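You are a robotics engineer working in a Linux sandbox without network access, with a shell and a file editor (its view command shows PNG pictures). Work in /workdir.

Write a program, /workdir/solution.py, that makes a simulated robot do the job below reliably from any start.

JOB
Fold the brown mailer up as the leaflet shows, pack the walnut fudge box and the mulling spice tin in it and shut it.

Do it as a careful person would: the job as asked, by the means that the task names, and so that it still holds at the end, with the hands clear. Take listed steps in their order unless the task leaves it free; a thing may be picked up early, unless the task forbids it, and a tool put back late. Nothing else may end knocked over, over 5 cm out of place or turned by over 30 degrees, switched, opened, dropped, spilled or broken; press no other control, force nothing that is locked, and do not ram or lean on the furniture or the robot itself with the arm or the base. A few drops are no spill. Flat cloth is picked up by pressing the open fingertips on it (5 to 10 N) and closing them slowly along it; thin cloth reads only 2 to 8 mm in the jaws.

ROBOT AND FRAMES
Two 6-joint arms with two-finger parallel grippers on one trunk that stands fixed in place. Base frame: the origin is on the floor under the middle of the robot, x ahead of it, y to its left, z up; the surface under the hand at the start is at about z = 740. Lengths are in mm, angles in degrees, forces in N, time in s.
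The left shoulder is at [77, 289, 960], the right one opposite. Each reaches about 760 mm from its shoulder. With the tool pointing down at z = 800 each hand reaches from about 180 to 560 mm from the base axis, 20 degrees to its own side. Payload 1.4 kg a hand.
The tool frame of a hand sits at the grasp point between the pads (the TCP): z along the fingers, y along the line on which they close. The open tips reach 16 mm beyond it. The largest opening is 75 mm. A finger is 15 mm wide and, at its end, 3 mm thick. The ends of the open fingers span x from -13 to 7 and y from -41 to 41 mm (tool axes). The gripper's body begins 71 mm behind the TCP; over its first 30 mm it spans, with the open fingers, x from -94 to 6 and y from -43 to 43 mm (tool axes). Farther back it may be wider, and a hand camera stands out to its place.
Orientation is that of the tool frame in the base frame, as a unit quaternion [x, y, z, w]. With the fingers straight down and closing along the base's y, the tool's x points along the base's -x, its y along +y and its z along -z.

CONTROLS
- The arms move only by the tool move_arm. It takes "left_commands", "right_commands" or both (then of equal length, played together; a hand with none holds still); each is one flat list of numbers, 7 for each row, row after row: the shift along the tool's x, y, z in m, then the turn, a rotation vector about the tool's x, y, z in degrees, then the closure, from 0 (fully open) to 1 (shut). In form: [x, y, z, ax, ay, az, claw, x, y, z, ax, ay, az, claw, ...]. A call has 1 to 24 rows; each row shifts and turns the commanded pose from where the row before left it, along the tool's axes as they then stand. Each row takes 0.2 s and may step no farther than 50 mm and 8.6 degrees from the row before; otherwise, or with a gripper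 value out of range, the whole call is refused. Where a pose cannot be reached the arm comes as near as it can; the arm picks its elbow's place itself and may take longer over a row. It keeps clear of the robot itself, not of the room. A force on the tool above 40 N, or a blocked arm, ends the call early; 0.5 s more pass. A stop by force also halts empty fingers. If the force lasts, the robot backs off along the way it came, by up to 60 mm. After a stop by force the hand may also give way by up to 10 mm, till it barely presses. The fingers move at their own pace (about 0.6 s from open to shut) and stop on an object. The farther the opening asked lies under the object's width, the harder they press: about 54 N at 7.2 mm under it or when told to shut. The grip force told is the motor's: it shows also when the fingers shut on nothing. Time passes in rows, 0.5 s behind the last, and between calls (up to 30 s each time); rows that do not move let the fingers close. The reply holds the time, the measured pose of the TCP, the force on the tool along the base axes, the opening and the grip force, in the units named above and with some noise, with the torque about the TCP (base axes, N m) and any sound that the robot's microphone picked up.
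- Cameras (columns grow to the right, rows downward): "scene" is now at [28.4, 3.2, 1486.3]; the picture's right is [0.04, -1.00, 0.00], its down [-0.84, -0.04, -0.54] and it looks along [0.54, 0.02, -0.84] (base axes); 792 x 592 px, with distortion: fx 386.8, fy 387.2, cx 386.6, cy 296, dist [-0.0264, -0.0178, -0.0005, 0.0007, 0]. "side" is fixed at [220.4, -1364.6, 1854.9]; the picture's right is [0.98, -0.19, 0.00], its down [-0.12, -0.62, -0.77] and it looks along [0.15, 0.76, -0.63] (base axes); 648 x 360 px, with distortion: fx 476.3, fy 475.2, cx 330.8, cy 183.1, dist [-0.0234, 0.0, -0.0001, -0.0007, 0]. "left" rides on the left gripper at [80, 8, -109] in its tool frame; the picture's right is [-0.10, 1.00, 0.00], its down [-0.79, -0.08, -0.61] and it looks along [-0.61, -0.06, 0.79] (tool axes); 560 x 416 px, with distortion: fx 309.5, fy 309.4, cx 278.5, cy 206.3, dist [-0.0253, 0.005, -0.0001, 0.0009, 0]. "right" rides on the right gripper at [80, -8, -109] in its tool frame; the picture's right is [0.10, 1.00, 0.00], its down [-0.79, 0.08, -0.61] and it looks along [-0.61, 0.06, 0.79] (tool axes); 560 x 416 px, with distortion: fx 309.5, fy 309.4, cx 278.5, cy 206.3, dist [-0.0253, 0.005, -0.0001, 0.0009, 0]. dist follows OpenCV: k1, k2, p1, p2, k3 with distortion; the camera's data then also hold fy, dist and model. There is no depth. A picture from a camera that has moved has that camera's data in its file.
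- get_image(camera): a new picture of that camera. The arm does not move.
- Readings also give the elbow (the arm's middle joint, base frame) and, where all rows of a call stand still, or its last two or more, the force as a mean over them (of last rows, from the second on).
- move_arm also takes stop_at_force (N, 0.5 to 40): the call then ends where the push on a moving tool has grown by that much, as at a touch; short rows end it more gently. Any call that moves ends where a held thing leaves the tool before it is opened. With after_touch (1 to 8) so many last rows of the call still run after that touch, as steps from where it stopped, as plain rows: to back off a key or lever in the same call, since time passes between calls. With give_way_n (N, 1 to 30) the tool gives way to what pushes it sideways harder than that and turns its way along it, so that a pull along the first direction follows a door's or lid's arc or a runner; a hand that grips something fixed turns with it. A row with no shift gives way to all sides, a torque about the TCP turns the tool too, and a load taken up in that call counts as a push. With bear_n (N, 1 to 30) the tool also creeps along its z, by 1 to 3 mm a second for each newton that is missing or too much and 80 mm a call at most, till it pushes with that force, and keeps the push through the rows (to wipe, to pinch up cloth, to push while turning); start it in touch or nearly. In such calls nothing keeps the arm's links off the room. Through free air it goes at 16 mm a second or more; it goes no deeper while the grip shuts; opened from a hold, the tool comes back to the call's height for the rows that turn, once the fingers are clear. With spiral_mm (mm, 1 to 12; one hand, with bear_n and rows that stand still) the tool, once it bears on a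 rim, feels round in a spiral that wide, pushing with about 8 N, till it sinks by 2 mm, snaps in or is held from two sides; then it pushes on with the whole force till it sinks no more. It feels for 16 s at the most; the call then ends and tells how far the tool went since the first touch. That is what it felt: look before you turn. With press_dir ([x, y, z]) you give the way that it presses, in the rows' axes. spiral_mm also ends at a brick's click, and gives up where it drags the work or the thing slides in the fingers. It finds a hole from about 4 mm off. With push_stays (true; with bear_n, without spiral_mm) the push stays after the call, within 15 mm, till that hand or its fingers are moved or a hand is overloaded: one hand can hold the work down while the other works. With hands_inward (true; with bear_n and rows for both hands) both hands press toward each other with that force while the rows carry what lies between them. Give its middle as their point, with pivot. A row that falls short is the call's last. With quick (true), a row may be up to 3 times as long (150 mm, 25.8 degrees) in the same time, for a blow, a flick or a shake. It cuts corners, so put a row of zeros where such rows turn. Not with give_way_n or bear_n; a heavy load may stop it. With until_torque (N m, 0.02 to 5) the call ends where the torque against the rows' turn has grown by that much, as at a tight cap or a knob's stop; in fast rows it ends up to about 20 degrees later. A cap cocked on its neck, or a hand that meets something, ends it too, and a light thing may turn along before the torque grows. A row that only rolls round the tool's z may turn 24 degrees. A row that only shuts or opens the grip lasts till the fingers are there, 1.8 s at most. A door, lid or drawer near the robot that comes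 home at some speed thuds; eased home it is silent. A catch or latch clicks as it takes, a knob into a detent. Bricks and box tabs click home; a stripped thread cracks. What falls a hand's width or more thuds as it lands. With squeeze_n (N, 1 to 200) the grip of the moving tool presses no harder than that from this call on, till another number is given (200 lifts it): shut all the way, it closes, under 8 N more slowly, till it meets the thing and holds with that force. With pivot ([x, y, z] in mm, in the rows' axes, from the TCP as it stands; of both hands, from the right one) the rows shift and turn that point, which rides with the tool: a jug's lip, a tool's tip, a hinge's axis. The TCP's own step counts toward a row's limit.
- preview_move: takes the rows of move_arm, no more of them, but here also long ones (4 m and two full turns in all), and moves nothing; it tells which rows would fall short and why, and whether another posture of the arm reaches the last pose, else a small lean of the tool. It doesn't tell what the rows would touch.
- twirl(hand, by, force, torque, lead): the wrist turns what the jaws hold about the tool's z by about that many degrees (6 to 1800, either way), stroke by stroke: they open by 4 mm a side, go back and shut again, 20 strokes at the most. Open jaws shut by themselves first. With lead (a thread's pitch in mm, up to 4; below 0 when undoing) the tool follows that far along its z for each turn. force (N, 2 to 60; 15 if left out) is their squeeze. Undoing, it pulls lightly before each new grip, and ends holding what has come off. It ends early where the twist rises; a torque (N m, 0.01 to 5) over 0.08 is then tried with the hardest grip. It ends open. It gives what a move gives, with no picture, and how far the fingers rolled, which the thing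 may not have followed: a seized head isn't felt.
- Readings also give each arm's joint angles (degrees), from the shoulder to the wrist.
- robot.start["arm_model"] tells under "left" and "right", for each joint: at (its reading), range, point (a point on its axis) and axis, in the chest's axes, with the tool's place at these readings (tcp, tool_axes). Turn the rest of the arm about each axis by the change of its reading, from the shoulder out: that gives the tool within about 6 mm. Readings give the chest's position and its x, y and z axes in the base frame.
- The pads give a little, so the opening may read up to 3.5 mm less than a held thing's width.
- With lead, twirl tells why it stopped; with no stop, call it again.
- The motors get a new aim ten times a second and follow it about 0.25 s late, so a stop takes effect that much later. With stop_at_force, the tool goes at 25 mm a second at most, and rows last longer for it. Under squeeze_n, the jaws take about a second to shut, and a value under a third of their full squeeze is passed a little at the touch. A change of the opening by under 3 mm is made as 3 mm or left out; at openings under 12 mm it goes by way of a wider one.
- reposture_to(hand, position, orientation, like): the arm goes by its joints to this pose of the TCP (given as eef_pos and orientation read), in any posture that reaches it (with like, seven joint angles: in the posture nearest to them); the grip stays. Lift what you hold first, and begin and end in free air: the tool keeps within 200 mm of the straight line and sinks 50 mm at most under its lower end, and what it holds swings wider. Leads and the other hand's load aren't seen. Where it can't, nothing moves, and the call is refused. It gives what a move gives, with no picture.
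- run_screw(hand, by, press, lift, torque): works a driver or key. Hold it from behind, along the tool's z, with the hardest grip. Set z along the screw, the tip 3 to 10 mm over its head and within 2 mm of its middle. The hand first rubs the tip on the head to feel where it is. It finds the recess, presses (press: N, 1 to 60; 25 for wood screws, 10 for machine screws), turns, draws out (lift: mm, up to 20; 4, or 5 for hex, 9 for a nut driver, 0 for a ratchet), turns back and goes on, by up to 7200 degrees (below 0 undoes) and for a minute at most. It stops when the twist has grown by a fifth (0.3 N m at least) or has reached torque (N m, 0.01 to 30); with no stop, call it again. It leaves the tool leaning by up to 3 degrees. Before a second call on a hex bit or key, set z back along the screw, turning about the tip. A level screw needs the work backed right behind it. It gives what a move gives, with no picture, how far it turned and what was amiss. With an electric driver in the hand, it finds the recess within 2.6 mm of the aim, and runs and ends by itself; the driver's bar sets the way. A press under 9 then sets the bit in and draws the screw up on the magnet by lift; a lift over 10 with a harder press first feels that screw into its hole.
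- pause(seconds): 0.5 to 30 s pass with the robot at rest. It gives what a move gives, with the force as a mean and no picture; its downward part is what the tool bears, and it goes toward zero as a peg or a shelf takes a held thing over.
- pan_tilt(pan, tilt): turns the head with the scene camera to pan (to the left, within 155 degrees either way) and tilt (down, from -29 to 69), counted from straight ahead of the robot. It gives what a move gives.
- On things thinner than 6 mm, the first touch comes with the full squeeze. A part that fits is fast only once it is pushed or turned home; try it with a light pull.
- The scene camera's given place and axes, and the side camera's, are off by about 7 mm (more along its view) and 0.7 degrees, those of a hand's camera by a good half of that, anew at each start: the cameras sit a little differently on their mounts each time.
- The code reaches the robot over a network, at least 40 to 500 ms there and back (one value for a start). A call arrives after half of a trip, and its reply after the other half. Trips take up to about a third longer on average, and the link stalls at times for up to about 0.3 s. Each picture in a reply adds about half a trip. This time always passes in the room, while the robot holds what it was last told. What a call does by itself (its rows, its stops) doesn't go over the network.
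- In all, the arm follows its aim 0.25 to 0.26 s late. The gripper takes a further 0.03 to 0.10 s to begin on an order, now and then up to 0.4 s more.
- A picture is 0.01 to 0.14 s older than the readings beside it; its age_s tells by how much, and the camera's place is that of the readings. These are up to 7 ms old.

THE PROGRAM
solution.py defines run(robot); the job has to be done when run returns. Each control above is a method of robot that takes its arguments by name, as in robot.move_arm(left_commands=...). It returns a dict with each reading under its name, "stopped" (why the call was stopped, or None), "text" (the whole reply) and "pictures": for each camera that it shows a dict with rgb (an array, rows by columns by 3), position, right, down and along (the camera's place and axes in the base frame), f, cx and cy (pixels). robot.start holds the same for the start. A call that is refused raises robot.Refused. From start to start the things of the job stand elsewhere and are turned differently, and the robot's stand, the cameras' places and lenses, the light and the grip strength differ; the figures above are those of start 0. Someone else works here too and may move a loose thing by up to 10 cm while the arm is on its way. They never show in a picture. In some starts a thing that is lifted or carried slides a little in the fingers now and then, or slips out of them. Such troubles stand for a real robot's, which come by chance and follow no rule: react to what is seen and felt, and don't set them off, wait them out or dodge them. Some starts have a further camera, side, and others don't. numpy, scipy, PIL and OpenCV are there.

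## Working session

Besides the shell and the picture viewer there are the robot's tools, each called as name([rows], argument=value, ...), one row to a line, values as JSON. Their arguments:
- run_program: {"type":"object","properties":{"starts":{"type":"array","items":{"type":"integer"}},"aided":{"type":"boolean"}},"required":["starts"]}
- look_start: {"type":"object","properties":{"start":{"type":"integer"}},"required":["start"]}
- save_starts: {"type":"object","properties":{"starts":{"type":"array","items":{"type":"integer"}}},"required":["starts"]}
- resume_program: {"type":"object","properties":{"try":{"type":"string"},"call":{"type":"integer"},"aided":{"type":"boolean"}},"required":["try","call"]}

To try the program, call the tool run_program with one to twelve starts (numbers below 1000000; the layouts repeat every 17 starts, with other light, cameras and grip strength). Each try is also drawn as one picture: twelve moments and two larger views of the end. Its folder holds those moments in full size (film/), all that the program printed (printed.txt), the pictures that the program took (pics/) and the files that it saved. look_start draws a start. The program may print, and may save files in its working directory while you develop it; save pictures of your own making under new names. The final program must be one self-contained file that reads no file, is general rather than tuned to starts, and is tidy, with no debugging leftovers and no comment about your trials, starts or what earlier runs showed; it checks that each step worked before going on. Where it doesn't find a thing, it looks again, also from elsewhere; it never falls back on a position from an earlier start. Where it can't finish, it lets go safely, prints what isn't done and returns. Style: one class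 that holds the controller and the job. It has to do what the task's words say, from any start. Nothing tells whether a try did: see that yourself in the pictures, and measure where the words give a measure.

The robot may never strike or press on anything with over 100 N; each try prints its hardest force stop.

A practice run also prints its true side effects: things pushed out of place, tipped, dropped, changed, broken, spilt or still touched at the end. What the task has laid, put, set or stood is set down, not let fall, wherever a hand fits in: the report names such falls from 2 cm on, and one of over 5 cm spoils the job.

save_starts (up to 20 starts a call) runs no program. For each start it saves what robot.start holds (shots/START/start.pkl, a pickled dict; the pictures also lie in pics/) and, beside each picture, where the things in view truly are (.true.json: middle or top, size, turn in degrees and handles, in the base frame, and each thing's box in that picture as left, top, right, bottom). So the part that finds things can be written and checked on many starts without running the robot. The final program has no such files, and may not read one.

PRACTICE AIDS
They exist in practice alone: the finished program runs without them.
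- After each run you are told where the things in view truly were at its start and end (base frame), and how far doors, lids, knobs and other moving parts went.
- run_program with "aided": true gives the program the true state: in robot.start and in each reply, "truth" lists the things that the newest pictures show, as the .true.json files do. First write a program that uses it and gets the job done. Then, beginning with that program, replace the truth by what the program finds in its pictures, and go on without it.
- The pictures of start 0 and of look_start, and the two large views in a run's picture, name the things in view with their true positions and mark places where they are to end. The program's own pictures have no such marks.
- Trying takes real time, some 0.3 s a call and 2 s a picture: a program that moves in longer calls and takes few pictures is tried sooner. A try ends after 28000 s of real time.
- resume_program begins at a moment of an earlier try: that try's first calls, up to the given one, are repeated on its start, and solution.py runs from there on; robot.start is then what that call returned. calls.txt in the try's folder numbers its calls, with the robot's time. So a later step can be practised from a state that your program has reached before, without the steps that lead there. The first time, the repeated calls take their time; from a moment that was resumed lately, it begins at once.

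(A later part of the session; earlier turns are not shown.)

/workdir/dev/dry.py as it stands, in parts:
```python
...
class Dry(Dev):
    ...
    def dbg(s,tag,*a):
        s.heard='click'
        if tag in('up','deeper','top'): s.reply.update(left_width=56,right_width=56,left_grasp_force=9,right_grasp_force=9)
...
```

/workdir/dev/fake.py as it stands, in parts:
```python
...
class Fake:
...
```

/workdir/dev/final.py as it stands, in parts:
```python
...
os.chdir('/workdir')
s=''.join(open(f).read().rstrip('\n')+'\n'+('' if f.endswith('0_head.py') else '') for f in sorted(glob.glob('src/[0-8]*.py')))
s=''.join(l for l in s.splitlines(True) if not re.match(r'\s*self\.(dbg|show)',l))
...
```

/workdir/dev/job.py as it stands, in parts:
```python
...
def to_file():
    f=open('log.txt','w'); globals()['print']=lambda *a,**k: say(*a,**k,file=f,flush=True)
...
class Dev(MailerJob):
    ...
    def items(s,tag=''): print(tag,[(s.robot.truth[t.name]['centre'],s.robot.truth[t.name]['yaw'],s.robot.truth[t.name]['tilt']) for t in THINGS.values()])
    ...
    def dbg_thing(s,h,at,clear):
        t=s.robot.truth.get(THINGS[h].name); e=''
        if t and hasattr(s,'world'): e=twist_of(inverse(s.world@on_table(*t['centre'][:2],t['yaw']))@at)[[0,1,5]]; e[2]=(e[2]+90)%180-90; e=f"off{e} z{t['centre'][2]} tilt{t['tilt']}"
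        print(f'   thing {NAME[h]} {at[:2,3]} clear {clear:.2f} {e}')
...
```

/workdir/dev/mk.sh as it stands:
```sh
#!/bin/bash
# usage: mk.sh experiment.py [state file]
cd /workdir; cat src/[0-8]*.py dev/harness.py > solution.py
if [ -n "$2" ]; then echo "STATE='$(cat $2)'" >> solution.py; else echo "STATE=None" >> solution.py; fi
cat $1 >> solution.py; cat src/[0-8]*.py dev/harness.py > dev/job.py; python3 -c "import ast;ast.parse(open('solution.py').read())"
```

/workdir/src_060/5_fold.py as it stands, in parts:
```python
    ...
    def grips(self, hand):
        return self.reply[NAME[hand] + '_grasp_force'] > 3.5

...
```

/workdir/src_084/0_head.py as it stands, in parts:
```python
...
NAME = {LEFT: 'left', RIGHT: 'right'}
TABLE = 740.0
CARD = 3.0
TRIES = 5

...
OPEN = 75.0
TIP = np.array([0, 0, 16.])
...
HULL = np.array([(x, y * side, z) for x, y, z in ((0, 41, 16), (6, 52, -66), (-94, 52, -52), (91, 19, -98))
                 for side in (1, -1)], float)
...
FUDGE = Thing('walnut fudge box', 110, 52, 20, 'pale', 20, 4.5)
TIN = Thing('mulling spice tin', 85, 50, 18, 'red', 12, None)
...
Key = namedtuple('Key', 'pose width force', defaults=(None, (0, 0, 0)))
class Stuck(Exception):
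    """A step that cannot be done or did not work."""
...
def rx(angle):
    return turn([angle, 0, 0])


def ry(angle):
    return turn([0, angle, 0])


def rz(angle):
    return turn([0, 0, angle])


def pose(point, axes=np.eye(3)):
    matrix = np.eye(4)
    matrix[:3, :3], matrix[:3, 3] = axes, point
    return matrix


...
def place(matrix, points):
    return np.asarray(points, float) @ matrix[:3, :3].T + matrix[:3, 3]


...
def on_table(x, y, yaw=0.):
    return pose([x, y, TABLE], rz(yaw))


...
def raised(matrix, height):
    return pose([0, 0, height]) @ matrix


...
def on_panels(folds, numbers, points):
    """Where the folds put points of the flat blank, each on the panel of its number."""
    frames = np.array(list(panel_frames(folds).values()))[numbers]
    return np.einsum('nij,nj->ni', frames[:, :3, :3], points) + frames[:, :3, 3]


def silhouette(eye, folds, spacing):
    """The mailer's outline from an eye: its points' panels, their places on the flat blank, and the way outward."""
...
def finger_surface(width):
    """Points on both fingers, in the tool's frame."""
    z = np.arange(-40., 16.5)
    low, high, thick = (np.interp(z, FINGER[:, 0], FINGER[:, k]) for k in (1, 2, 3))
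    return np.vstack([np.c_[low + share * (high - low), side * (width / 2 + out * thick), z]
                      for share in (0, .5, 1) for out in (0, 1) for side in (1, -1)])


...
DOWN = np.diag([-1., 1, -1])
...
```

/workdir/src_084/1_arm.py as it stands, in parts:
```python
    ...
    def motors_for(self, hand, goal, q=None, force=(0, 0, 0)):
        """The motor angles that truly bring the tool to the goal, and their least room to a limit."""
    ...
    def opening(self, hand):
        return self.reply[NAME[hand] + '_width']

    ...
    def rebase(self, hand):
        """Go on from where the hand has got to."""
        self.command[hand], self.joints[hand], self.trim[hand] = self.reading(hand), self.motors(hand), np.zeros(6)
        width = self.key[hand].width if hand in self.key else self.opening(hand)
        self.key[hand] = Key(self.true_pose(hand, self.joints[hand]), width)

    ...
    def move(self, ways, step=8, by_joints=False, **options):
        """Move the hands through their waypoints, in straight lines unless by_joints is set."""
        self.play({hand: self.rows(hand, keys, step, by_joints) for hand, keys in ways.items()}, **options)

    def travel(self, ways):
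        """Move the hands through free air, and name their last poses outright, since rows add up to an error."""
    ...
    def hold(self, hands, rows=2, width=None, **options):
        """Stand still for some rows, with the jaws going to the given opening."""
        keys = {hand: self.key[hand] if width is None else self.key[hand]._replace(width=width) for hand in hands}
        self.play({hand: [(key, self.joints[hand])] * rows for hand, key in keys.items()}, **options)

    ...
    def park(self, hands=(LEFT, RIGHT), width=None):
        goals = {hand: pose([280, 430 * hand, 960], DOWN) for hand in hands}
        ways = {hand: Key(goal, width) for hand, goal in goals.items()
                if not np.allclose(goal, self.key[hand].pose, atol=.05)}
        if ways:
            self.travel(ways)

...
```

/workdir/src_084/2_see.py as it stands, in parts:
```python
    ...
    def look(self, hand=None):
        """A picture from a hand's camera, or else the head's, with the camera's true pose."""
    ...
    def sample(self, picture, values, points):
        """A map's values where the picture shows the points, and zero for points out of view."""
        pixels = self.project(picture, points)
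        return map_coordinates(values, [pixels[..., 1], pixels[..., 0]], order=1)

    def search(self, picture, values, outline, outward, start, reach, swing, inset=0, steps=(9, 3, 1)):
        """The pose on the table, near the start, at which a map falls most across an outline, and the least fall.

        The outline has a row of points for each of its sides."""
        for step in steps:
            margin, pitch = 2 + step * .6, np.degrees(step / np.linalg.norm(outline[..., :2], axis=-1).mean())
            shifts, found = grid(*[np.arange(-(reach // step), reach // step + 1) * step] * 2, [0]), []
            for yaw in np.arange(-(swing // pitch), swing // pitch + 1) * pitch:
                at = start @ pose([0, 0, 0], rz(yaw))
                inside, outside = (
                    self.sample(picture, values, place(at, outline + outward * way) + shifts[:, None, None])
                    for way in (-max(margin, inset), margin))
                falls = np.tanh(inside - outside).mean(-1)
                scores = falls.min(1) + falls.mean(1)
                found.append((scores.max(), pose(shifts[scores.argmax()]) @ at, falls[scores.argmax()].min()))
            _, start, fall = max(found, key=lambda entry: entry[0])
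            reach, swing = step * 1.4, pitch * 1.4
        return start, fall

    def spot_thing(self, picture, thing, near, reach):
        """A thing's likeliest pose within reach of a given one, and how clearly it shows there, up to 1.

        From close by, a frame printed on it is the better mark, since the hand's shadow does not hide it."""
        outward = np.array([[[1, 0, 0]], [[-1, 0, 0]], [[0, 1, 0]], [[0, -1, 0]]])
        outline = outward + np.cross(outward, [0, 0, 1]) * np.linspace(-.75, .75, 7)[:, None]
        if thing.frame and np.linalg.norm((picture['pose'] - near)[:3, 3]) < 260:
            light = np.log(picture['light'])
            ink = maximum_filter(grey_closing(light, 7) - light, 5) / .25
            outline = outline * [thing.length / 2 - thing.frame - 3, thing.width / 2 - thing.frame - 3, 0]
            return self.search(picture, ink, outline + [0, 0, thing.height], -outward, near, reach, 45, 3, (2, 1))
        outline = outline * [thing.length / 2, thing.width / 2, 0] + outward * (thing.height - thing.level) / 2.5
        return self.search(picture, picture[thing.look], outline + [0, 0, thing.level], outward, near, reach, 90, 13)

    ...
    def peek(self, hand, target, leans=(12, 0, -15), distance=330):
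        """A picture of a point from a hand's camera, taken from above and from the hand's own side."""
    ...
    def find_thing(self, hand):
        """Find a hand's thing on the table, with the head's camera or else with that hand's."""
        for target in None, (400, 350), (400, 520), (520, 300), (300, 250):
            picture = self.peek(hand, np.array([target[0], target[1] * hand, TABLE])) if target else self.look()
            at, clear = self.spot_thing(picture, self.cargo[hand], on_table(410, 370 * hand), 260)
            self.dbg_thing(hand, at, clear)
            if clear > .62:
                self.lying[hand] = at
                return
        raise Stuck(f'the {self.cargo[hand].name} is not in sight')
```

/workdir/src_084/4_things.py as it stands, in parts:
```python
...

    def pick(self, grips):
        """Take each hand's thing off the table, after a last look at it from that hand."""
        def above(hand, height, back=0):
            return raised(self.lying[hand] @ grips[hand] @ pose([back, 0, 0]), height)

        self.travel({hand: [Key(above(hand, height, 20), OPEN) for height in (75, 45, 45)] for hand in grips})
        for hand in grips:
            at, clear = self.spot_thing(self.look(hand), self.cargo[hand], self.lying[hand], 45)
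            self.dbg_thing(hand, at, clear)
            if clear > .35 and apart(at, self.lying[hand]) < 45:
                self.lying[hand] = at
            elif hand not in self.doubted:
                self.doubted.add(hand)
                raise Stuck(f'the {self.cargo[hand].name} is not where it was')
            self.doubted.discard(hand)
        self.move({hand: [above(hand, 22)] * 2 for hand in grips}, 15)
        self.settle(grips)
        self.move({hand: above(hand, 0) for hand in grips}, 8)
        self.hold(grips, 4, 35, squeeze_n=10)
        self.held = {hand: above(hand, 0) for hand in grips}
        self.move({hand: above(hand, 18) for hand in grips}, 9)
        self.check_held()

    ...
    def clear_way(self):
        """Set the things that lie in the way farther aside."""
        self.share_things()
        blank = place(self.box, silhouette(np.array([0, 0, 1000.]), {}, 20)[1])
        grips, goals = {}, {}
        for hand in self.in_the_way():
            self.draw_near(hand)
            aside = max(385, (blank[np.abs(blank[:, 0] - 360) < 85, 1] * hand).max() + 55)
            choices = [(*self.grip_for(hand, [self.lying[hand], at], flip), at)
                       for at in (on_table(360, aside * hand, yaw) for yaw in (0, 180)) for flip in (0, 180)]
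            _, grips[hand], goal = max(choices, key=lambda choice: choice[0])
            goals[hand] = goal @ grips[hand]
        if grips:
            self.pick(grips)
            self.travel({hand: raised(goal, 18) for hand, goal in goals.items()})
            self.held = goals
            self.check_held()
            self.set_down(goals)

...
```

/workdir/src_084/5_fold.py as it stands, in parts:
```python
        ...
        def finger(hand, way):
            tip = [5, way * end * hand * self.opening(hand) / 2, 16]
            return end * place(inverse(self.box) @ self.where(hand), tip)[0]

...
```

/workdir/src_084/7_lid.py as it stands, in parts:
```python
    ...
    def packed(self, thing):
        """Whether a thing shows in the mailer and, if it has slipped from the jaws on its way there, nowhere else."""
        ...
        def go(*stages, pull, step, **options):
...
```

```bash
cd /workdir; cat dev/ed.py; cat > /tmp/e.py <<'EOF'
from ed import *
import re
def rep(f, a, b):
    p='/workdir/src/'+f; s=open(p).read(); assert s.count(a)==1, (f, a, s.count(a)); open(p,'w').write(s.replace(a,b))
rep('0_head.py','TRIES = 5','TRIES = 6')
rep('2_see.py','''inset=0, steps=(9, 3, 1)):
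        """The pose on the table, near the start, at which a map falls most across an outline, and the least fall.

        The outline has a row of points for each of its sides."""
''','''inset=0, steps=(9, 3, 1), tall=False):
        """The pose on the table, near the start, at which a map falls most across an outline, and the least fall.

        The outline has a row of points for each of its sides. On a tall thing the map may also fall at its foot."""
        def probe(points, way):
            return self.sample(picture, values, place(at, points + outward * way) + shifts[:, None, None])

''')
rep('2_see.py','''                inside, outside = (
                    self.sample(picture, values, place(at, outline + outward * way) + shifts[:, None, None])
                    for way in (-max(margin, inset), margin))
''','''                inside, outside = probe(outline, -max(margin, inset)), probe(outline, margin)
                if tall:
                    outside = np.minimum(outside, probe(outline * [1, 1, 0], margin))
''')
rep('2_see.py','''    def spot_thing(self, picture, thing, near, reach):''','''    def spot_thing(self, picture, thing, near, reach, on_edge=False):''')
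rep('2_see.py','''        if thing.frame and np.linalg.norm''','''        if on_edge:
            outline = outline * [thing.length / 2, thing.height / 2, 0] + [0, 0, thing.width]
            return self.search(picture, picture[thing.look], outline, outward, near, reach, 90, tall=True)
        if thing.frame and np.linalg.norm''')
rep('2_see.py','''        """Find a hand's thing on the table, with the head's camera or else with that hand's."""
        for target in None, (400, 350), (400, 520), (520, 300), (300, 250):
            picture = self.peek(hand, np.array([target[0], target[1] * hand, TABLE])) if target else self.look()
            at, clear = self.spot_thing(picture, self.cargo[hand], on_table(410, 370 * hand), 260)
            self.dbg_thing(hand, at, clear)
            if clear > .62:
                self.lying[hand] = at
                return
        raise Stuck(f'the {self.cargo[hand].name} is not in sight')
''','''        """Find a hand's thing on the table, from the head or else from that hand, lying flat or else on its edge."""
        spot, pictures = partial(self.spot_thing, thing=self.cargo[hand], near=on_table(410, 370 * hand), reach=260), []
        for target in None, (400, 350), (400, 520), (520, 300), (300, 250):
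            pictures += [self.peek(hand, np.array([target[0], target[1] * hand, TABLE])) if target else self.look()]
            at, clear = spot(pictures[-1])
            self.dbg_thing(hand, at, clear)
            if clear > .62:
                break
        else:
            at, clear = max((spot(picture, on_edge=True) for picture in pictures), key=lambda sighting: sighting[1])
            self.dbg_thing(hand, at, clear)
        if clear <= .62:
            raise Stuck(f'the {self.cargo[hand].name} is not in sight')
        self.lying[hand] = at
''')
rep('4_things.py','''    def pick(self, grips):''','''    def aside(self, hand):
        """How far to a hand's side there is free room for its thing."""
        outline = place(self.box, on_panels(self.folds, *silhouette(np.array([0, 0, 1000.]), self.folds, 20)[:2]))
        return np.max(outline[np.abs(outline[:, 0] - 360) < 85, 1] * hand + 55, initial=385)

    def lay_flat(self, hand, grip):
        """Carry aside a thing that is held on its edge, tip it outward, and let it slide down the lower finger."""
        def key(yaw, roll, width, out=0, lift=0):
            tipped = raised(on_table(360, foot + out * hand), lift) @ pose([0, 0, 0], rx(-roll * hand))
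            return Key(tipped @ pose([0, -hand * width / 2, 0], rz(yaw)) @ grip, width)

        thick, foot = self.cargo[hand].height, (self.aside(hand) - 25) * hand
        yaw = max((0, 180), key=lambda yaw: min(self.motors_for(hand, key(yaw, roll, thick).pose)[1] for roll in (0, 40)))
        self.move({hand: raised(self.key[hand].pose, 15)}, 9)
        self.travel({hand: key(yaw, 0, thick, lift=15).pose})
        self.move({hand: [key(yaw, 0, thick).pose, key(yaw, 40, thick), key(yaw, 40, OPEN), key(yaw, 40, OPEN, 60)]}, 6)
        self.dbg('laid', [hand])
        self.move({hand: key(yaw, 40, OPEN, 65, 70)}, 20)

    def pick(self, grips):''')
rep('4_things.py','''        self.hold(grips, 4, 35, squeeze_n=10)
        self.held = {hand: above(hand, 0) for hand in grips}
''','''        self.hold(grips, 6, 0, squeeze_n=10)
        self.held = {hand: above(hand, 0) for hand in grips}
        for hand in grips:
            if abs(self.opening(hand) - self.cargo[hand].height + 1) < 5:
                self.lay_flat(hand, grips[hand])
                raise Stuck(f'the {self.cargo[hand].name} stood on its edge')
''')
rep('4_things.py','''        blank = place(self.box, silhouette(np.array([0, 0, 1000.]), {}, 20)[1])
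''','')
rep('4_things.py','''            aside = max(385, (blank[np.abs(blank[:, 0] - 360) < 85, 1] * hand).max() + 55)
''','''            aside = self.aside(hand)
''')
EOF
cd dev; PYTHONPATH=.:$PYTHONPATH python3 /tmp/e.py && ./mk.sh dev/full.py && python3 dry.py 4 2>&1 | tail -5; cat dry.py | head -30
```

```text
"""helpers for edits: sub(path, old, new, ...), cut(path, from, to, new), add(path, text); failures are reported, not fatal"""
import os; os.chdir('/workdir')
def P(p): return p if '/' in p else [f'src/{f}' for f in os.listdir('src') if f.startswith(p)][0]
def sub(path, *pairs):
    path=P(path); s=open(path).read()
    for a,b in zip(pairs[::2],pairs[1::2]):
        if s.count(a)!=1: print('!! NO MATCH',s.count(a),path,repr(a[:90])); continue
        s=s.replace(a,b)
    open(path,'w').write(s)
def cut(path,a,b,new):
    path=P(path); s=open(path).read()
    try: i=s.index(a); k=s.index(b,i+1) if b else len(s)
    except ValueError: print('!! NO CUT',path,repr(a[:60]),b); return
    open(path,'w').write(s[:i]+new+s[k:])
def add(path,text): open(P(path),'a').write(text)
4 | survey 0.99  | survey 0.99  | in act | TypeError: Dry.spot_thing() got an unexpected keyword argument 'thing' | LOG 1:1 2:1 t 10.9 | LOG  done 2 t 10.9 | sim | 11
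"""dry run of the whole flow on a fake robot whose world follows the plan: python3 dry.py N [first step] [-v]"""
from fake import *
import io,contextlib
def side(h): return side_folds(h,90,90,90)
AFTER={5:{('back',0):66},6:{('front',0):85},7:{('back ear',1):88,('front ear',1):88},8:{('back ear',-1):88,('front ear',-1):88,('back',0):60},9:{**side(-1),('back',0):89,('front',0):89},10:side(1),14:{('tuck',0):66},15:{('wing',1):94},16:{('wing',-1):94},17:{('lid',0):90,('tuck',0):90}}
class World(Fake):
    def __init__(s,n):
        Fake.__init__(s,n); s.folds={}; T={t['name']:t for t in s.truth}; s.things={h:on_table(*T[t.name]['centre'][:2],T[t.name]['yaw']) for h,t in THINGS.items()}; s.start.pop('truth'); s.truth=None; s.low=1e9
    def pan_tilt(s,pan,tilt): return s.reply()
    def get_image(s,camera):
        p=dict(s.start['pictures'][camera]); h={'left':1,'right':-1}.get(camera)
        if h:
            C=s.k.true_pose(h,s.q[h])@s.k.mount[h]; p.update(position=C[:3,3],right=C[:3,0],down=C[:3,1],along=C[:3,2])
        C=s.k.given_pose(p); im=np.zeros_like(p['rgb']); im[:]=(150,155,135); faces=[]
        for k,F in panel_frames(s.folds).items():
            o=panel_corners(*k)
            for z in (0,3) if F[2,2]<.99 else (3,): faces.append((place(s.B@F,np.c_[o,o[:,0]*0+z]),np.array([205,165,110])*(.45+.55*abs(F[:3,2]@unit([.2,.3,.9]))),0))
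        for hh,t in THINGS.items(): faces.append((place(s.things[hh],np.array([[-1,-1,1],[-1,1,1],[1,1,1],[1,-1,1]])*[t.length/2,t.width/2,t.level]),(200,200,185) if hh>0 else (170,30,30),-30*(s.folds.get(('lid',0),0)<45)))
        for o,col,b in sorted(faces,key=lambda f:-np.linalg.norm(f[0].mean(0)-C[:3,3])-f[2]):
            o=np.vstack([a+(b-a)*np.linspace(0,1,8)[:,None] for a,b in zip(o,np.roll(o,-1,0))])
            cv2.fillPoly(im,[(s.k.project(p,o,C).clip(-3e3,3e3)*16).astype(np.int32)],tuple(int(c) for c in col),cv2.LINE_AA,4)
        if h:
            for n,pt in hand_parts(s.w[h])[:10]: cv2.fillConvexPoly(im,cv2.convexHull((s.k.project(p,pt,s.k.mount[h])*16).astype(np.int32)),(50,50,50),cv2.LINE_AA,4)
        p['rgb']=im; s.last=im; return dict(pictures={camera:p},text='',stopped=None)
class Dry(Dev):
    def holds(s,hand): return True
    def spot_thing(s,p,t,near,reach): return (near,1) if np.linalg.norm((p['pose']-near)[:3,3])<260 else Dev.spot_thing(s,p,t,near,reach)
    def show(s,*a): pass
    def dbg_off(s,*a): return ''
    done=-1
```

```bash
cd /workdir; sed -i 's/self.hold(grips, 6, 0, squeeze_n=10)/self.hold(grips, 4, 0, squeeze_n=10)/' src/4_things.py; sed -i "s/def spot_thing(s,p,t,near,reach): return (near,1) if np.linalg.norm((p\['pose'\]-near)\[:3,3\])<260 else Dev.spot_thing(s,p,t,near,reach)/def spot_thing(s,p,thing,near,reach,**k): return (near,1) if np.linalg.norm((p['pose']-near)[:3,3])<260 else Dev.spot_thing(s,p,thing,near,reach,**k)/" dev/dry.py; cd dev; ./mk.sh dev/full.py && python3 dry.py 4 2>&1 | tail -5; cat > /tmp/t.py <<'EOF'
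from fake import *
import itertools
F=Fake(4); j=Dev(F); j.box=on_table(400,0)
for h in NAME:
    j.cargo={1:FUDGE,-1:TIN}
    print('aside',j.aside(h))
    for lean,flip in itertools.product((0,-12,-24),(0,180)):
        axes = rz(flip) @ ry(lean) @ DOWN
        grip = pose([0, 0, 7 + abs(lean) / 8] - axes @ (TIP + [-2, 0, 0]), axes)
        foot=360*h; thick=18
        def key(yaw, roll, width, out=0, lift=0):
            tipped = raised(on_table(360, foot + out * h), lift) @ pose([0, 0, 0], rx(-roll * h))
            return Key(tipped @ pose([0, -h * width / 2, 0], rz(yaw)) @ grip, width)
        print(h,lean,flip,[[round(j.motors_for(h,key(yaw,*a).pose)[1]) for a in ((0,18),(40,18),(40,75),(40,75,60),(40,75,65,70))] for yaw in (0,180)], place(key(0,40,75).pose,finger_surface(75))[:,2].min().round(1)-740, place(key(0,40,18).pose,HULL[2:])[:,2].min().round(1)-740)
EOF
PYTHONPATH=.:$PYTHONPATH python3 /tmp/t.py
```

```text
4 | survey 0.99  | survey 0.99  | survey 0.99  | survey 0.99  | survey 0.99  back=65 | survey 0.99  | survey 0.99  | survey 0.97  front=87 | survey 0.97  front=92 back=64 feL=88 beL=88 | survey 0.97  back=66 feR=88 beR=88 | survey 0.96  front=89 back=89 outerR=90 | survey 0.97  outerL=90 | survey 0.97  | survey 0.97  | survey 0.97  | survey 0.97  | survey 0.86  tuck=66 | survey 0.94  wingL=96 | survey 0.89  wingR=96 | survey 0.94  lid=90 tuck=90 | LOG 1:1 2:1 3:1 4:1 5:1 6:1 7:1 8:1 9:1 10:1 11:1 12:1 13:1 14:1 15:1 16:1 17:1 t 727.2 | LOG  done 17 t 727.2 | sim | 727
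aside 385.0
1 0 0 [[56, 33, 34, 23, 11], [-99, -99, -99, -99, -99]] 3.7999999999999545 29.799999999999955
1 0 180 [[-99, -99, -99, -99, -99], [56, 33, 34, 23, 11]] 3.7999999999999545 29.799999999999955
1 -12 0 [[46, 48, 47, 38, 25], [-99, -99, -99, -99, -99]] 3.7000000000000455 39.0
1 -12 180 [[-99, -99, -99, -99, -99], [46, 48, 47, 38, 25]] 3.7000000000000455 39.0
1 -24 0 [[33, 43, 43, 43, 40], [-99, -99, -99, -99, -99]] 3.7000000000000455 34.89999999999998
1 -24 180 [[-99, -99, -99, -99, -99], [33, 43, 43, 43, 40]] 3.7000000000000455 34.89999999999998
aside 385.0
-1 0 0 [[57, 33, 34, 23, 11], [-99, -99, -99, -99, -99]] 3.7999999999999545 29.799999999999955
-1 0 180 [[-99, -99, -99, -99, -99], [57, 33, 34, 23, 11]] 3.7999999999999545 29.799999999999955
-1 -12 0 [[46, 48, 47, 38, 25], [-99, -99, -99, -99, -99]] 3.7000000000000455 39.0
-1 -12 180 [[-99, -99, -99, -99, -99], [46, 48, 47, 38, 25]] 3.7000000000000455 39.0
-1 -24 0 [[33, 43, 43, 43, 40], [-99, -99, -99, -99, -99]] 3.7000000000000455 34.89999999999998
-1 -24 180 [[-99, -99, -99, -99, -99], [33, 43, 43, 43, 40]] 3.7000000000000455 34.89999999999998
```

run_program(starts=[127,128], aided=true)

```text
start 127: the program ran to its end; ended at 1067 s after 570 calls; force stops 0; side effects: none; picture: runs/085_start127/film.png
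truly, at the start (base frame, mm): brown mailer middle [320.0, 95.0, 741.0], turned -61.0 degrees; walnut fudge box middle [373.0, 409.0, 750.0], turned -83.0 degrees; brown mailer inside top [324.0, 97.0, 743.0], turned -61.0 degrees; mulling spice tin middle [393.0, -192.0, 749.0], turned -68.0 degrees; brown mailer right front ear middle [302.0, -55.0, 741.0], turned to -0.0 degrees (shut 90.0, open 0.0); brown mailer left back ear middle [339.0, 244.0, 741.0], turned to 0.0 degrees (shut 90.0, open 0.0); brown mailer left outer wall middle [257.0, 208.0, 741.0], turned to -0.0 degrees (shut 90.0, open 0.0); brown mailer left wall top middle [240.0, 239.0, 741.0], turned to 0.0 degrees (shut 90.0, open 0.0); brown mailer front wall middle [242.0, 51.0, 741.0], turned to 0.0 degrees (shut 90.0, open 0.0); brown mailer left inner wall middle [223.0, 268.0, 741.0], turned to 0.0 degrees (shut 90.0, open 0.0); brown mailer right outer wall middle [384.0, -19.0, 741.0], turned to -0.0 degrees (shut 90.0, open 0.0); brown mailer left lid wing middle [424.0, 279.0, 741.0], turned to 0.0 degrees (shut 90.0, open 0.0); brown mailer right wall top middle [401.0, -49.0, 741.0], turned to 0.0 degrees (shut 90.0, open 0.0); brown mailer back wall middle [399.0, 139.0, 741.0], turned to -0.0 degrees (shut 90.0, open 0.0); brown mailer right inner wall middle [418.0, -79.0, 741.0], turned to 0.0 degrees (shut 90.0, open 0.0); brown mailer left front ear middle [183.0, 157.0, 741.0], turned to -0.0 degrees (shut 90.0, open 0.0)
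truly, at the end (base frame, mm): brown mailer middle [398.0, -3.0, 741.0], turned -90.0 degrees; walnut fudge box middle [407.0, -2.0, 753.0], turned -91.0 degrees; mulling spice tin middle [408.0, -5.0, 772.0], turned 90.0 degrees; teal t-shirt middle [556.0, -479.0, 774.0], its own corners (two of the hem, then the upper outer ends) [[556.0, -548.0, 742.0], [557.0, -491.0, 741.0], [650.0, -451.0, 741.0], [475.0, -538.0, 745.0]], the middle of its top edge [562.0, -388.0, 741.0], 21% lying open; brown mailer right wall top middle [398.0, -98.0, 804.0], turned to 92.7 degrees (shut 90.0, open 0.0); brown mailer right front ear middle [365.0, -98.0, 772.0], turned to 89.5 degrees (shut 90.0, open 0.0); brown mailer left wall top middle [398.0, 92.0, 804.0], turned to 92.3 degrees (shut 90.0, open 0.0); brown mailer right outer wall middle [398.0, -101.0, 773.0], turned to 89.6 degrees (shut 90.0, open 0.0); brown mailer left front ear middle [365.0, 92.0, 772.0], turned to 89.5 degrees (shut 90.0, open 0.0); brown mailer right inner wall middle [398.0, -94.0, 773.0], turned to 86.7 degrees (shut 90.0, open 0.0); brown mailer left outer wall middle [398.0, 96.0, 773.0], turned to 89.6 degrees (shut 90.0, open 0.0); brown mailer right lid wing middle [398.0, -89.0, 779.0], turned to 91.4 degrees (shut 90.0, open 0.0); brown mailer left inner wall middle [398.0, 89.0, 773.0], turned to 87.1 degrees (shut 90.0, open 0.0); brown mailer left lid wing middle [398.0, 83.0, 779.0], turned to 92.8 degrees (shut 90.0, open 0.0); brown mailer right back ear middle [430.0, -98.0, 771.0], turned to 89.5 degrees (shut 90.0, open 0.0); brown mailer left back ear middle [430.0, 92.0, 771.0], turned to 89.5 degrees (shut 90.0, open 0.0)
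truly, parts that move: brown mailer right front ear turns from 90 (shut) to 0 (open) degrees: -0 at the start, -8.6 to 159.2 on the way, 89.5 at the end; brown mailer left back ear turns from 90 (shut) to 0 (open) degrees: 0 at the start, -0.2 to 154.7 on the way, 89.5 at the end; brown mailer left outer wall turns from 90 (shut) to 0 (open) degrees: -0 at the start, -3.4 to 90.4 on the way, 89.6 at the end; brown mailer left wall top turns from 90 (shut) to 0 (open) degrees: 0 at the start, 0 to 99.3 on the way, 92.3 at the end; brown mailer front wall turns from 90 (shut) to 0 (open) degrees: 0 at the start, 0 to 140.4 on the way, 89.2 at the end; brown mailer left inner wall turns from 90 (shut) to 0 (open) degrees: 0 at the start, 0 to 111.1 on the way, 87.1 at the end; brown mailer right outer wall turns from 90 (shut) to 0 (open) degrees: -0 at the start, -0 to 90.5 on the way, 89.6 at the end; brown mailer left lid wing turns from 90 (shut) to 0 (open) degrees: 0 at the start, -18.9 to 156.8 on the way, 92.8 at the end
LOG 4:2 done 17 t 1067.3

start 128: the program ran to its end; ended at 944 s after 533 calls; force stops 0; side effects: none; picture: runs/085_start128/film.png
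truly, at the start (base frame, mm): brown mailer middle [405.0, -68.0, 741.0], turned -94.0 degrees; walnut fudge box middle [436.0, 265.0, 750.0], turned -119.0 degrees; brown mailer inside top [409.0, -68.0, 743.0], turned -94.0 degrees; mulling spice tin middle [462.0, -382.0, 749.0], turned -77.0 degrees; brown mailer right front ear middle [307.0, -183.0, 741.0], turned to -0.0 degrees (shut 90.0, open 0.0); brown mailer right outer wall middle [396.0, -198.0, 741.0], turned to -0.0 degrees (shut 90.0, open 0.0); brown mailer right wall top middle [393.0, -233.0, 741.0], turned to 0.0 degrees (shut 90.0, open 0.0); brown mailer right inner wall middle [391.0, -267.0, 741.0], turned to 0.0 degrees (shut 90.0, open 0.0); brown mailer front wall middle [315.0, -62.0, 741.0], turned to 0.0 degrees (shut 90.0, open 0.0); brown mailer right back ear middle [485.0, -195.0, 741.0], turned to 0.0 degrees (shut 90.0, open 0.0); brown mailer left front ear middle [324.0, 59.0, 741.0], turned to -0.0 degrees (shut 90.0, open 0.0); brown mailer back wall middle [495.0, -74.0, 741.0], turned to -0.0 degrees (shut 90.0, open 0.0); brown mailer right lid wing middle [577.0, -191.0, 741.0], turned to 0.0 degrees (shut 90.0, open 0.0); brown mailer left wall top middle [416.0, 96.0, 741.0], turned to 0.0 degrees (shut 90.0, open 0.0); brown mailer left outer wall middle [414.0, 61.0, 741.0], turned to -0.0 degrees (shut 90.0, open 0.0); brown mailer left inner wall middle [418.0, 130.0, 741.0], turned to 0.0 degrees (shut 90.0, open 0.0)
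truly, at the end (base frame, mm): brown mailer middle [407.0, -6.0, 741.0], turned -89.0 degrees; walnut fudge box middle [418.0, -5.0, 753.0], turned 90.0 degrees; brown mailer inside top [411.0, -6.0, 743.0], turned -89.0 degrees; brown mailer left wall top middle [406.0, 89.0, 804.0], turned to 92.7 degrees (shut 90.0, open 0.0); brown mailer left front ear middle [373.0, 89.0, 772.0], turned to 89.5 degrees (shut 90.0, open 0.0); brown mailer right wall top middle [409.0, -101.0, 805.0], turned to 89.7 degrees (shut 90.0, open 0.0); brown mailer left outer wall middle [406.0, 93.0, 773.0], turned to 89.6 degrees (shut 90.0, open 0.0); brown mailer left inner wall middle [406.0, 85.0, 773.0], turned to 86.6 degrees (shut 90.0, open 0.0); brown mailer right outer wall middle [409.0, -104.0, 773.0], turned to 89.6 degrees (shut 90.0, open 0.0); brown mailer left lid wing middle [407.0, 79.0, 779.0], turned to 95.5 degrees (shut 90.0, open 0.0); brown mailer right inner wall middle [409.0, -97.0, 774.0], turned to 89.7 degrees (shut 90.0, open 0.0); brown mailer left back ear middle [438.0, 90.0, 771.0], turned to 89.5 degrees (shut 90.0, open 0.0); brown mailer right lid wing middle [409.0, -92.0, 779.0], turned to 92.6 degrees (shut 90.0, open 0.0); brown mailer right back ear middle [441.0, -101.0, 771.0], turned to 89.5 degrees (shut 90.0, open 0.0)
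truly, parts that move: brown mailer right front ear turns from 90 (shut) to 0 (open) degrees: -0 at the start, -10.9 to 156.1 on the way, 89.5 at the end; brown mailer right outer wall turns from 90 (shut) to 0 (open) degrees: -0 at the start, -1.4 to 90.4 on the way, 89.6 at the end; brown mailer right wall top turns from 90 (shut) to 0 (open) degrees: 0 at the start, 0 to 93.2 on the way, 89.7 at the end; brown mailer right inner wall turns from 90 (shut) to 0 (open) degrees: 0 at the start, 0 to 111.2 on the way, 89.7 at the end; brown mailer front wall turns from 90 (shut) to 0 (open) degrees: 0 at the start, 0 to 141.5 on the way, 89.2 at the end; brown mailer right back ear turns from 90 (shut) to 0 (open) degrees: 0 at the start, -3.7 to 154.3 on the way, 89.5 at the end; brown mailer left front ear turns from 90 (shut) to 0 (open) degrees: -0 at the start, -13.5 to 156.8 on the way, 89.5 at the end; brown mailer back wall turns from 90 (shut) to 0 (open) degrees: -0 at the start, -0 to 130.5 on the way, 91.2 at the end
LOG  done 17 t 943.7
```

```bash
cd /workdir; ls runs/085_start127 | tr '\n' ' '; echo; sed -n 436,440p runs/084_start127/calls.txt; cat > tmp/x.py <<'EOF'
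def run(robot):
    to_file(); j=Dev(robot,STATE); j.robot.n=438
    for h in NAME: j.key.pop(h); j.rebase(h)
    j.stowed={FUDGE:'set down',TIN:'on its way'}; j.held={}
    j.park(); print('packed', j.packed(TIN)); j.items('before')
    j.go(13,6); j.items('after')
EOF
dev/mk.sh tmp/x.py runs/085_start127/state_12.txt; grep -n "^== 1[12]:" runs/085_start127/log.txt; sed -n '/## raise the back/,/== 6/p' runs/085_start128/log.txt | cut -c1-200
```

```text
calls.txt film film.png log.txt pics pics.pkl printed.txt solution.py state_1.txt state_10.txt state_11.txt state_12.txt state_13.txt state_14.txt state_15.txt state_16.txt state_17.txt state_2.txt state_3.txt state_4.txt state_5.txt state_6.txt state_7.txt state_8.txt state_9.txt 
436 784.8 s reposture_to
437 788.8 s move_arm
438 789.7 s reposture_to
439 789.9 s get_image
440 790.6 s get_image
140:== 11: call 401 t=737.4 cpu=43
147:== 12: call 427 t=777.4 cpu=46
## raise the back wall
152 landed  | l[127,115,6.2]/[50,115,3.2] F[1,0,20] w74 g0 r[49,-116,3.0]/[126,-117,6.1] F[-1,-1,20] w75 g0
153 gripped box[382, -4, -1, 0] | l[119,116,1.0]/[53,116,2.9] F[4,1,21] w64 g14 r[49,-117,3.1]/[119,-117,0.6] F[3,-2,20] w67 g5
154 up bw=15 lbe=6 rbe=8 | l[118,115,19.8]/[57,115,4.3] F[1,0,18] w60 g10 r[52,-116,3.9]/[116,-117,19.7] F[2,-1,18] w64 g8
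156 landed lbe=10 rbe=0 | r[48,-117,2.9]/[124,-117,5.7] F[0,0,19] w74 g0
157 gripped rbe=3 | r[47,-116,2.8]/[119,-116,3.5] F[2,0,19] w69 g5
159 landed bw=11 lbe=-0 rbe=11 | l[124,115,5.7]/[48,115,2.9] F[0,1,22] w74 g0
160 gripped lbe=6 rbe=8 | l[119,115,4.1]/[51,114,3.3] F[1,0,18] w66 g12
161 top 38 box[377, -3, -2, 0] bw=52 lbe=3 rbe=6 | l[104,116,42.0]/[59,116,5.7] F[2,-3,11] w55 g4 r[59,-117,4.9]/[104,-116,40.8] F[5,3,12] w55 g14
   refit 0.51 shift [-1.8  0.1 -0.3] off[ 1.5 -0.8  0.4]
163 regrip box[380, -2, -4, 0] lbe=12 | l[95,119,4.6]/[50,117,4.0] F[4,2,13] w42 g1 r[59,-116,4.4]/[105,-115,39.7] F[3,2,13] w55 g7
164 regrip bw=47 lbe=19 rlw=-7 | l[96,118,4.3]/[51,116,3.7] F[3,2,12] w42 g2 r[55,-118,3.4]/[100,-117,4.0] F[-1,0,14] w42 g0
165 over 50 bw=130 lbe=1 llw=-21 rbe=-4 rlw=-24 | l[59,117,16.0]/[51,117,5.8] F[4,1,8] w11 g0 r[55,-116,4.3]/[63,-116,14.2] F[4,0,11] w10 g0
167 loose box[379, -3, -2, 0] bw=68 lbe=7 llw=-9 rbe=1 rlw=-10 | l[102,118,51.3]/[48,118,9.3] F[1,0,-1] w66 g0 r[50,-118,10.1]/[103,-117,51.9] F[0,0,-2] w66 g0
172 true  survey 0.70 off[ 0.6 -0.1 -0.3] back=70
== 5: call 173 t=284.4 cpu=22
## raise the front wall
178 landed  | l[-52,85,3.5]/[-130,86,6.4] F[0,2,24] w75 g0 r[-130,-84,5.8]/[-54,-84,3.1] F[-2,-4,24] w74 g0
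179 gripped  | l[-55,86,1.4]/[-124,86,-0.7] F[-4,2,26] w66 g18 r[-126,-87,-1.5]/[-52,-87,1.4] F[-7,-2,25] w71 g6
180 up fw=17 | l[-55,85,3.9]/[-120,85,19.6] F[0,0,22] w65 g4 r[-120,-86,18.8]/[-52,-86,3.2] F[-2,-1,23] w67 g5
182 landed  | l[-51,84,2.9]/[-128,84,5.7] F[-1,1,24] w75 g0
183 gripped  | l[-50,84,3.1]/[-120,84,3.0] F[-4,2,24] w67 g7
185 landed  | r[-130,-85,5.0]/[-53,-85,2.6] F[-1,-1,22] w75 g0
186 gripped  | r[-120,-85,2.6]/[-51,-86,2.6] F[-4,-1,24] w67 g6
187 top 33 fw=54 | l[-57,85,4.4]/[-107,85,37.6] F[1,1,18] w57 g5 r[-108,-84,36.7]/[-59,-85,4.4] F[-2,0,18] w56 g17
   refit 0.42 shift [-0.1 -0.   0. ] off[ 1.5 -0.1 -0.3]
189 regrip  | l[-50,114,5.5]/[-95,115,5.1] F[1,1,12] w44 g0 r[-108,-84,37.3]/[-59,-84,4.8] F[-1,0,15] w56 g7
190 regrip fw=48 lfe=7 rfe=5 | l[-51,114,5.2]/[-98,115,5.2] F[-1,1,14] w44 g1 r[-99,-116,4.2]/[-53,-115,3.9] F[-2,0,14] w44 g0
191 over 45 box[377, -3, -2, 0] fw=131 lfe=-6 rfe=-5 | l[-55,116,4.1]/[-62,116,11.8] F[-5,-3,9] w8 g0 r[-59,-116,7.6] F[-5,4,10] w7 g0
192 loose rfe=-1 | l[-59,115,7.5] F[-4,-2,9] w8 g0 r[-95,-118,53.2]/[-41,-118,11.1] F[-2,0,1] w66 g0
196 press box[381, -1, -2, 0] fw=141 lfe=-14 rfe=-8 | l[-56,114,3.6]/[-64,114,11.6] F[1,-3,9] w8 g0 r[-18,-43,37.1] F[-5,0,19] w0 g0
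197 dwelt rfe=-11 | l[-56,114,3.6]/[-64,114,11.6] F[1,-3,9] w8 g0 r[-18,-43,37.1] F[-5,0,19] w0 g0
198 eased fw=132 lfe=-5 rfe=-1 | l[-60,114,7.2] F[2,-1,10] w7 g0 r[-21,-47,50.5] F[2,2,-1] w1 g0
199 off  | l[-60,114,7.2] F[1,-1,9] w7 g0 r[-21,-75,124.8] F[1,0,-2] w1 g0
200 loose fw=84 lfe=1 | l[-43,115,11.0]/[-97,116,53.2] F[-2,0,0] w66 g0 r[-20,-75,124.9] F[0,1,-1] w1 g0
205 true  survey 0.85 off[ 1.  -0.5  0.1] front=81
== 6: call 206 t=359.5 cpu=25
```

resume_program(try="084_start127", call=438, aided=true)

```text
start 127: the program ran to its end; ended at 885 s after 64 calls; force stops 0; side effects: none; picture: runs/086_start127/film.png
truly, at the start (base frame, mm): brown mailer middle [320.0, 95.0, 741.0], turned -61.0 degrees; walnut fudge box middle [373.0, 409.0, 750.0], turned -83.0 degrees; brown mailer inside top [324.0, 97.0, 743.0], turned -61.0 degrees; mulling spice tin middle [393.0, -192.0, 749.0], turned -68.0 degrees; brown mailer right front ear middle [302.0, -55.0, 741.0], turned to -0.0 degrees (shut 90.0, open 0.0); brown mailer left back ear middle [339.0, 244.0, 741.0], turned to 0.0 degrees (shut 90.0, open 0.0); brown mailer left outer wall middle [257.0, 208.0, 741.0], turned to -0.0 degrees (shut 90.0, open 0.0); brown mailer left wall top middle [240.0, 239.0, 741.0], turned to 0.0 degrees (shut 90.0, open 0.0); brown mailer front wall middle [242.0, 51.0, 741.0], turned to 0.0 degrees (shut 90.0, open 0.0); brown mailer left inner wall middle [223.0, 268.0, 741.0], turned to 0.0 degrees (shut 90.0, open 0.0); brown mailer right outer wall middle [384.0, -19.0, 741.0], turned to -0.0 degrees (shut 90.0, open 0.0); brown mailer left lid wing middle [424.0, 279.0, 741.0], turned to 0.0 degrees (shut 90.0, open 0.0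); brown mailer right wall top middle [401.0, -49.0, 741.0], turned to 0.0 degrees (shut 90.0, open 0.0); brown mailer back wall middle [399.0, 139.0, 741.0], turned to -0.0 degrees (shut 90.0, open 0.0); brown mailer right inner wall middle [418.0, -79.0, 741.0], turned to 0.0 degrees (shut 90.0, open 0.0); brown mailer left front ear middle [183.0, 157.0, 741.0], turned to -0.0 degrees (shut 90.0, open 0.0)
truly, at the end (base frame, mm): brown mailer middle [399.0, 2.0, 741.0], turned -85.0 degrees; walnut fudge box middle [411.0, 3.0, 753.0], turned -86.0 degrees; brown mailer inside top [403.0, 2.0, 743.0], turned -85.0 degrees; mulling spice tin middle [410.0, 0.0, 772.0], turned 94.0 degrees; teal t-shirt middle [556.0, -479.0, 774.0], its own corners (two of the hem, then the upper outer ends) [[556.0, -548.0, 742.0], [557.0, -491.0, 741.0], [650.0, -451.0, 741.0], [475.0, -538.0, 745.0]], the middle of its top edge [562.0, -388.0, 741.0], 21% lying open; brown mailer left lid wing middle [453.0, 117.0, 863.0], turned to -7.8 degrees (shut 90.0, open 0.0); brown mailer left wall top middle [391.0, 97.0, 804.0], turned to 92.9 degrees (shut 90.0, open 0.0); brown mailer left front ear middle [358.0, 94.0, 772.0], turned to 89.5 degrees (shut 90.0, open 0.0); brown mailer right wall top middle [407.0, -93.0, 804.0], turned to 93.0 degrees (shut 90.0, open 0.0); brown mailer right front ear middle [374.0, -96.0, 772.0], turned to 89.5 degrees (shut 90.0, open 0.0); brown mailer right lid wing middle [472.0, -103.0, 863.0], turned to -8.1 degrees (shut 90.0, open 0.0); brown mailer left outer wall middle [391.0, 100.0, 773.0], turned to 89.6 degrees (shut 90.0, open 0.0); brown mailer left inner wall middle [392.0, 93.0, 773.0], turned to 86.5 degrees (shut 90.0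, open 0.0); brown mailer right outer wall middle [407.0, -96.0, 773.0], turned to 89.6 degrees (shut 90.0, open 0.0); brown mailer left back ear middle [424.0, 99.0, 772.0], turned to 89.5 degrees (shut 90.0, open 0.0); brown mailer right inner wall middle [407.0, -89.0, 773.0], turned to 86.3 degrees (shut 90.0, open 0.0)
truly, parts that move: brown mailer right front ear turns from 90 (shut) to 0 (open) degrees: -0 at the start, -9.2 to 159.8 on the way, 89.5 at the end; brown mailer left back ear turns from 90 (shut) to 0 (open) degrees: 0 at the start, 0 to 153.7 on the way, 89.5 at the end; brown mailer left outer wall turns from 90 (shut) to 0 (open) degrees: -0 at the start, -3.9 to 90.4 on the way, 89.6 at the end; brown mailer left wall top turns from 90 (shut) to 0 (open) degrees: 0 at the start, 0 to 99.4 on the way, 92.9 at the end; brown mailer front wall turns from 90 (shut) to 0 (open) degrees: 0 at the start, 0 to 140.7 on the way, 89.5 at the end; brown mailer left inner wall turns from 90 (shut) to 0 (open) degrees: 0 at the start, 0 to 103.2 on the way, 86.5 at the end; brown mailer right outer wall turns from 90 (shut) to 0 (open) degrees: -0 at the start, -1.6 to 90.6 on the way, 89.6 at the end; brown mailer left lid wing turns from 90 (shut) to 0 (open) degrees: 0 at the start, -19 to 0 on the way, -7.8 at the end
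LOG 4:2 13:3 done 13 t 885.4
```

```bash
cd /workdir; cut -c1-200 runs/086_start127/log.txt; ls runs/086_start127/film
```

```text
442 true box[397, -3, 1, 0] lfe=90 liw=86 llw=-8 low=90 lwt=93 rbe=90 rfe=90 riw=86 rlw=-8 row=90 rwt=93 survey 0.89 off[1.  1.8 0.7] front=89 back=89 feL=88 feR=88 beL=88 beR=88 outerL=90 outerR=90
   thing right [ 404. -183.] clear 0.80 off[ 3.7 -4.8 -1. ] z765.0 tilt90
packed False
before [([408.0, -2.0, 753.0], -89.0, 0), ([384.0, -181.0, 765.0], 62.0, 90)]
## pack the mulling spice tin
   thing right [ 404. -184.] clear 0.79 off[ 2.8 -5.3 -1. ] z765.0 tilt90
   thing right [ 404. -165.] clear 0.24 off[ 19.6   3.6 -28. ] z765.0 tilt90
pack the mulling spice tin: the mulling spice tin is not where it was
455 true  survey 0.90 off[0.8 1.8 0.8]
   thing right [ 405. -183.] clear 0.80 off[ 4.2 -5.7 -1. ] z765.0 tilt90
   thing right [ 416. -142.] clear 0.26 off[45.5  3.8 30.2] z765.0 tilt90
  [463] the right forearm leant on something, up to 5 N
468 laid box[399, 2, 5, 0] fw=90 | r[-90,-356,55.1]/[-96,-415,5.2] F[-1,1,0] w75 g0
pack the mulling spice tin: the mulling spice tin stood on its edge
476 true lbe=90 survey 0.89 off[1.5 1.1 0.2]
   thing right [ 355. -377.] clear 0.91 off[3.  4.  1.4] z749.0 tilt0
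   thing right [ 357. -380.] clear 0.94 off[5. 1. 0.] z749.0 tilt0
493 set bw=90 | r[-14,-6,30.1]/[36,-6,43.6] F[0,0,0] w50 g7
499 true  survey 0.89 off[1.5 1.  0.1]
   thing right [417.4  -2.8] clear 0.74 off[0.6 6.6 0.5] z772.0 tilt0
== 13: call 502 t=885.4 cpu=6
LOG 1:1 2:1 3:1 4:2 5:1 6:1 7:1 8:1 9:1 10:1 11:1 12:1 13:3 t 885.4
after [([411.0, 3.0, 753.0], -86.0, 0), ([410.0, 0.0, 772.0], 94.0, 0)]
00_0s.png
01_42s.png
02_97s.png
03_143s.png
04_228s.png
05_327s.png
06_506s.png
07_699s.png
08_793s.png
09_810s.png
10_883s.png
11_885s.png
```

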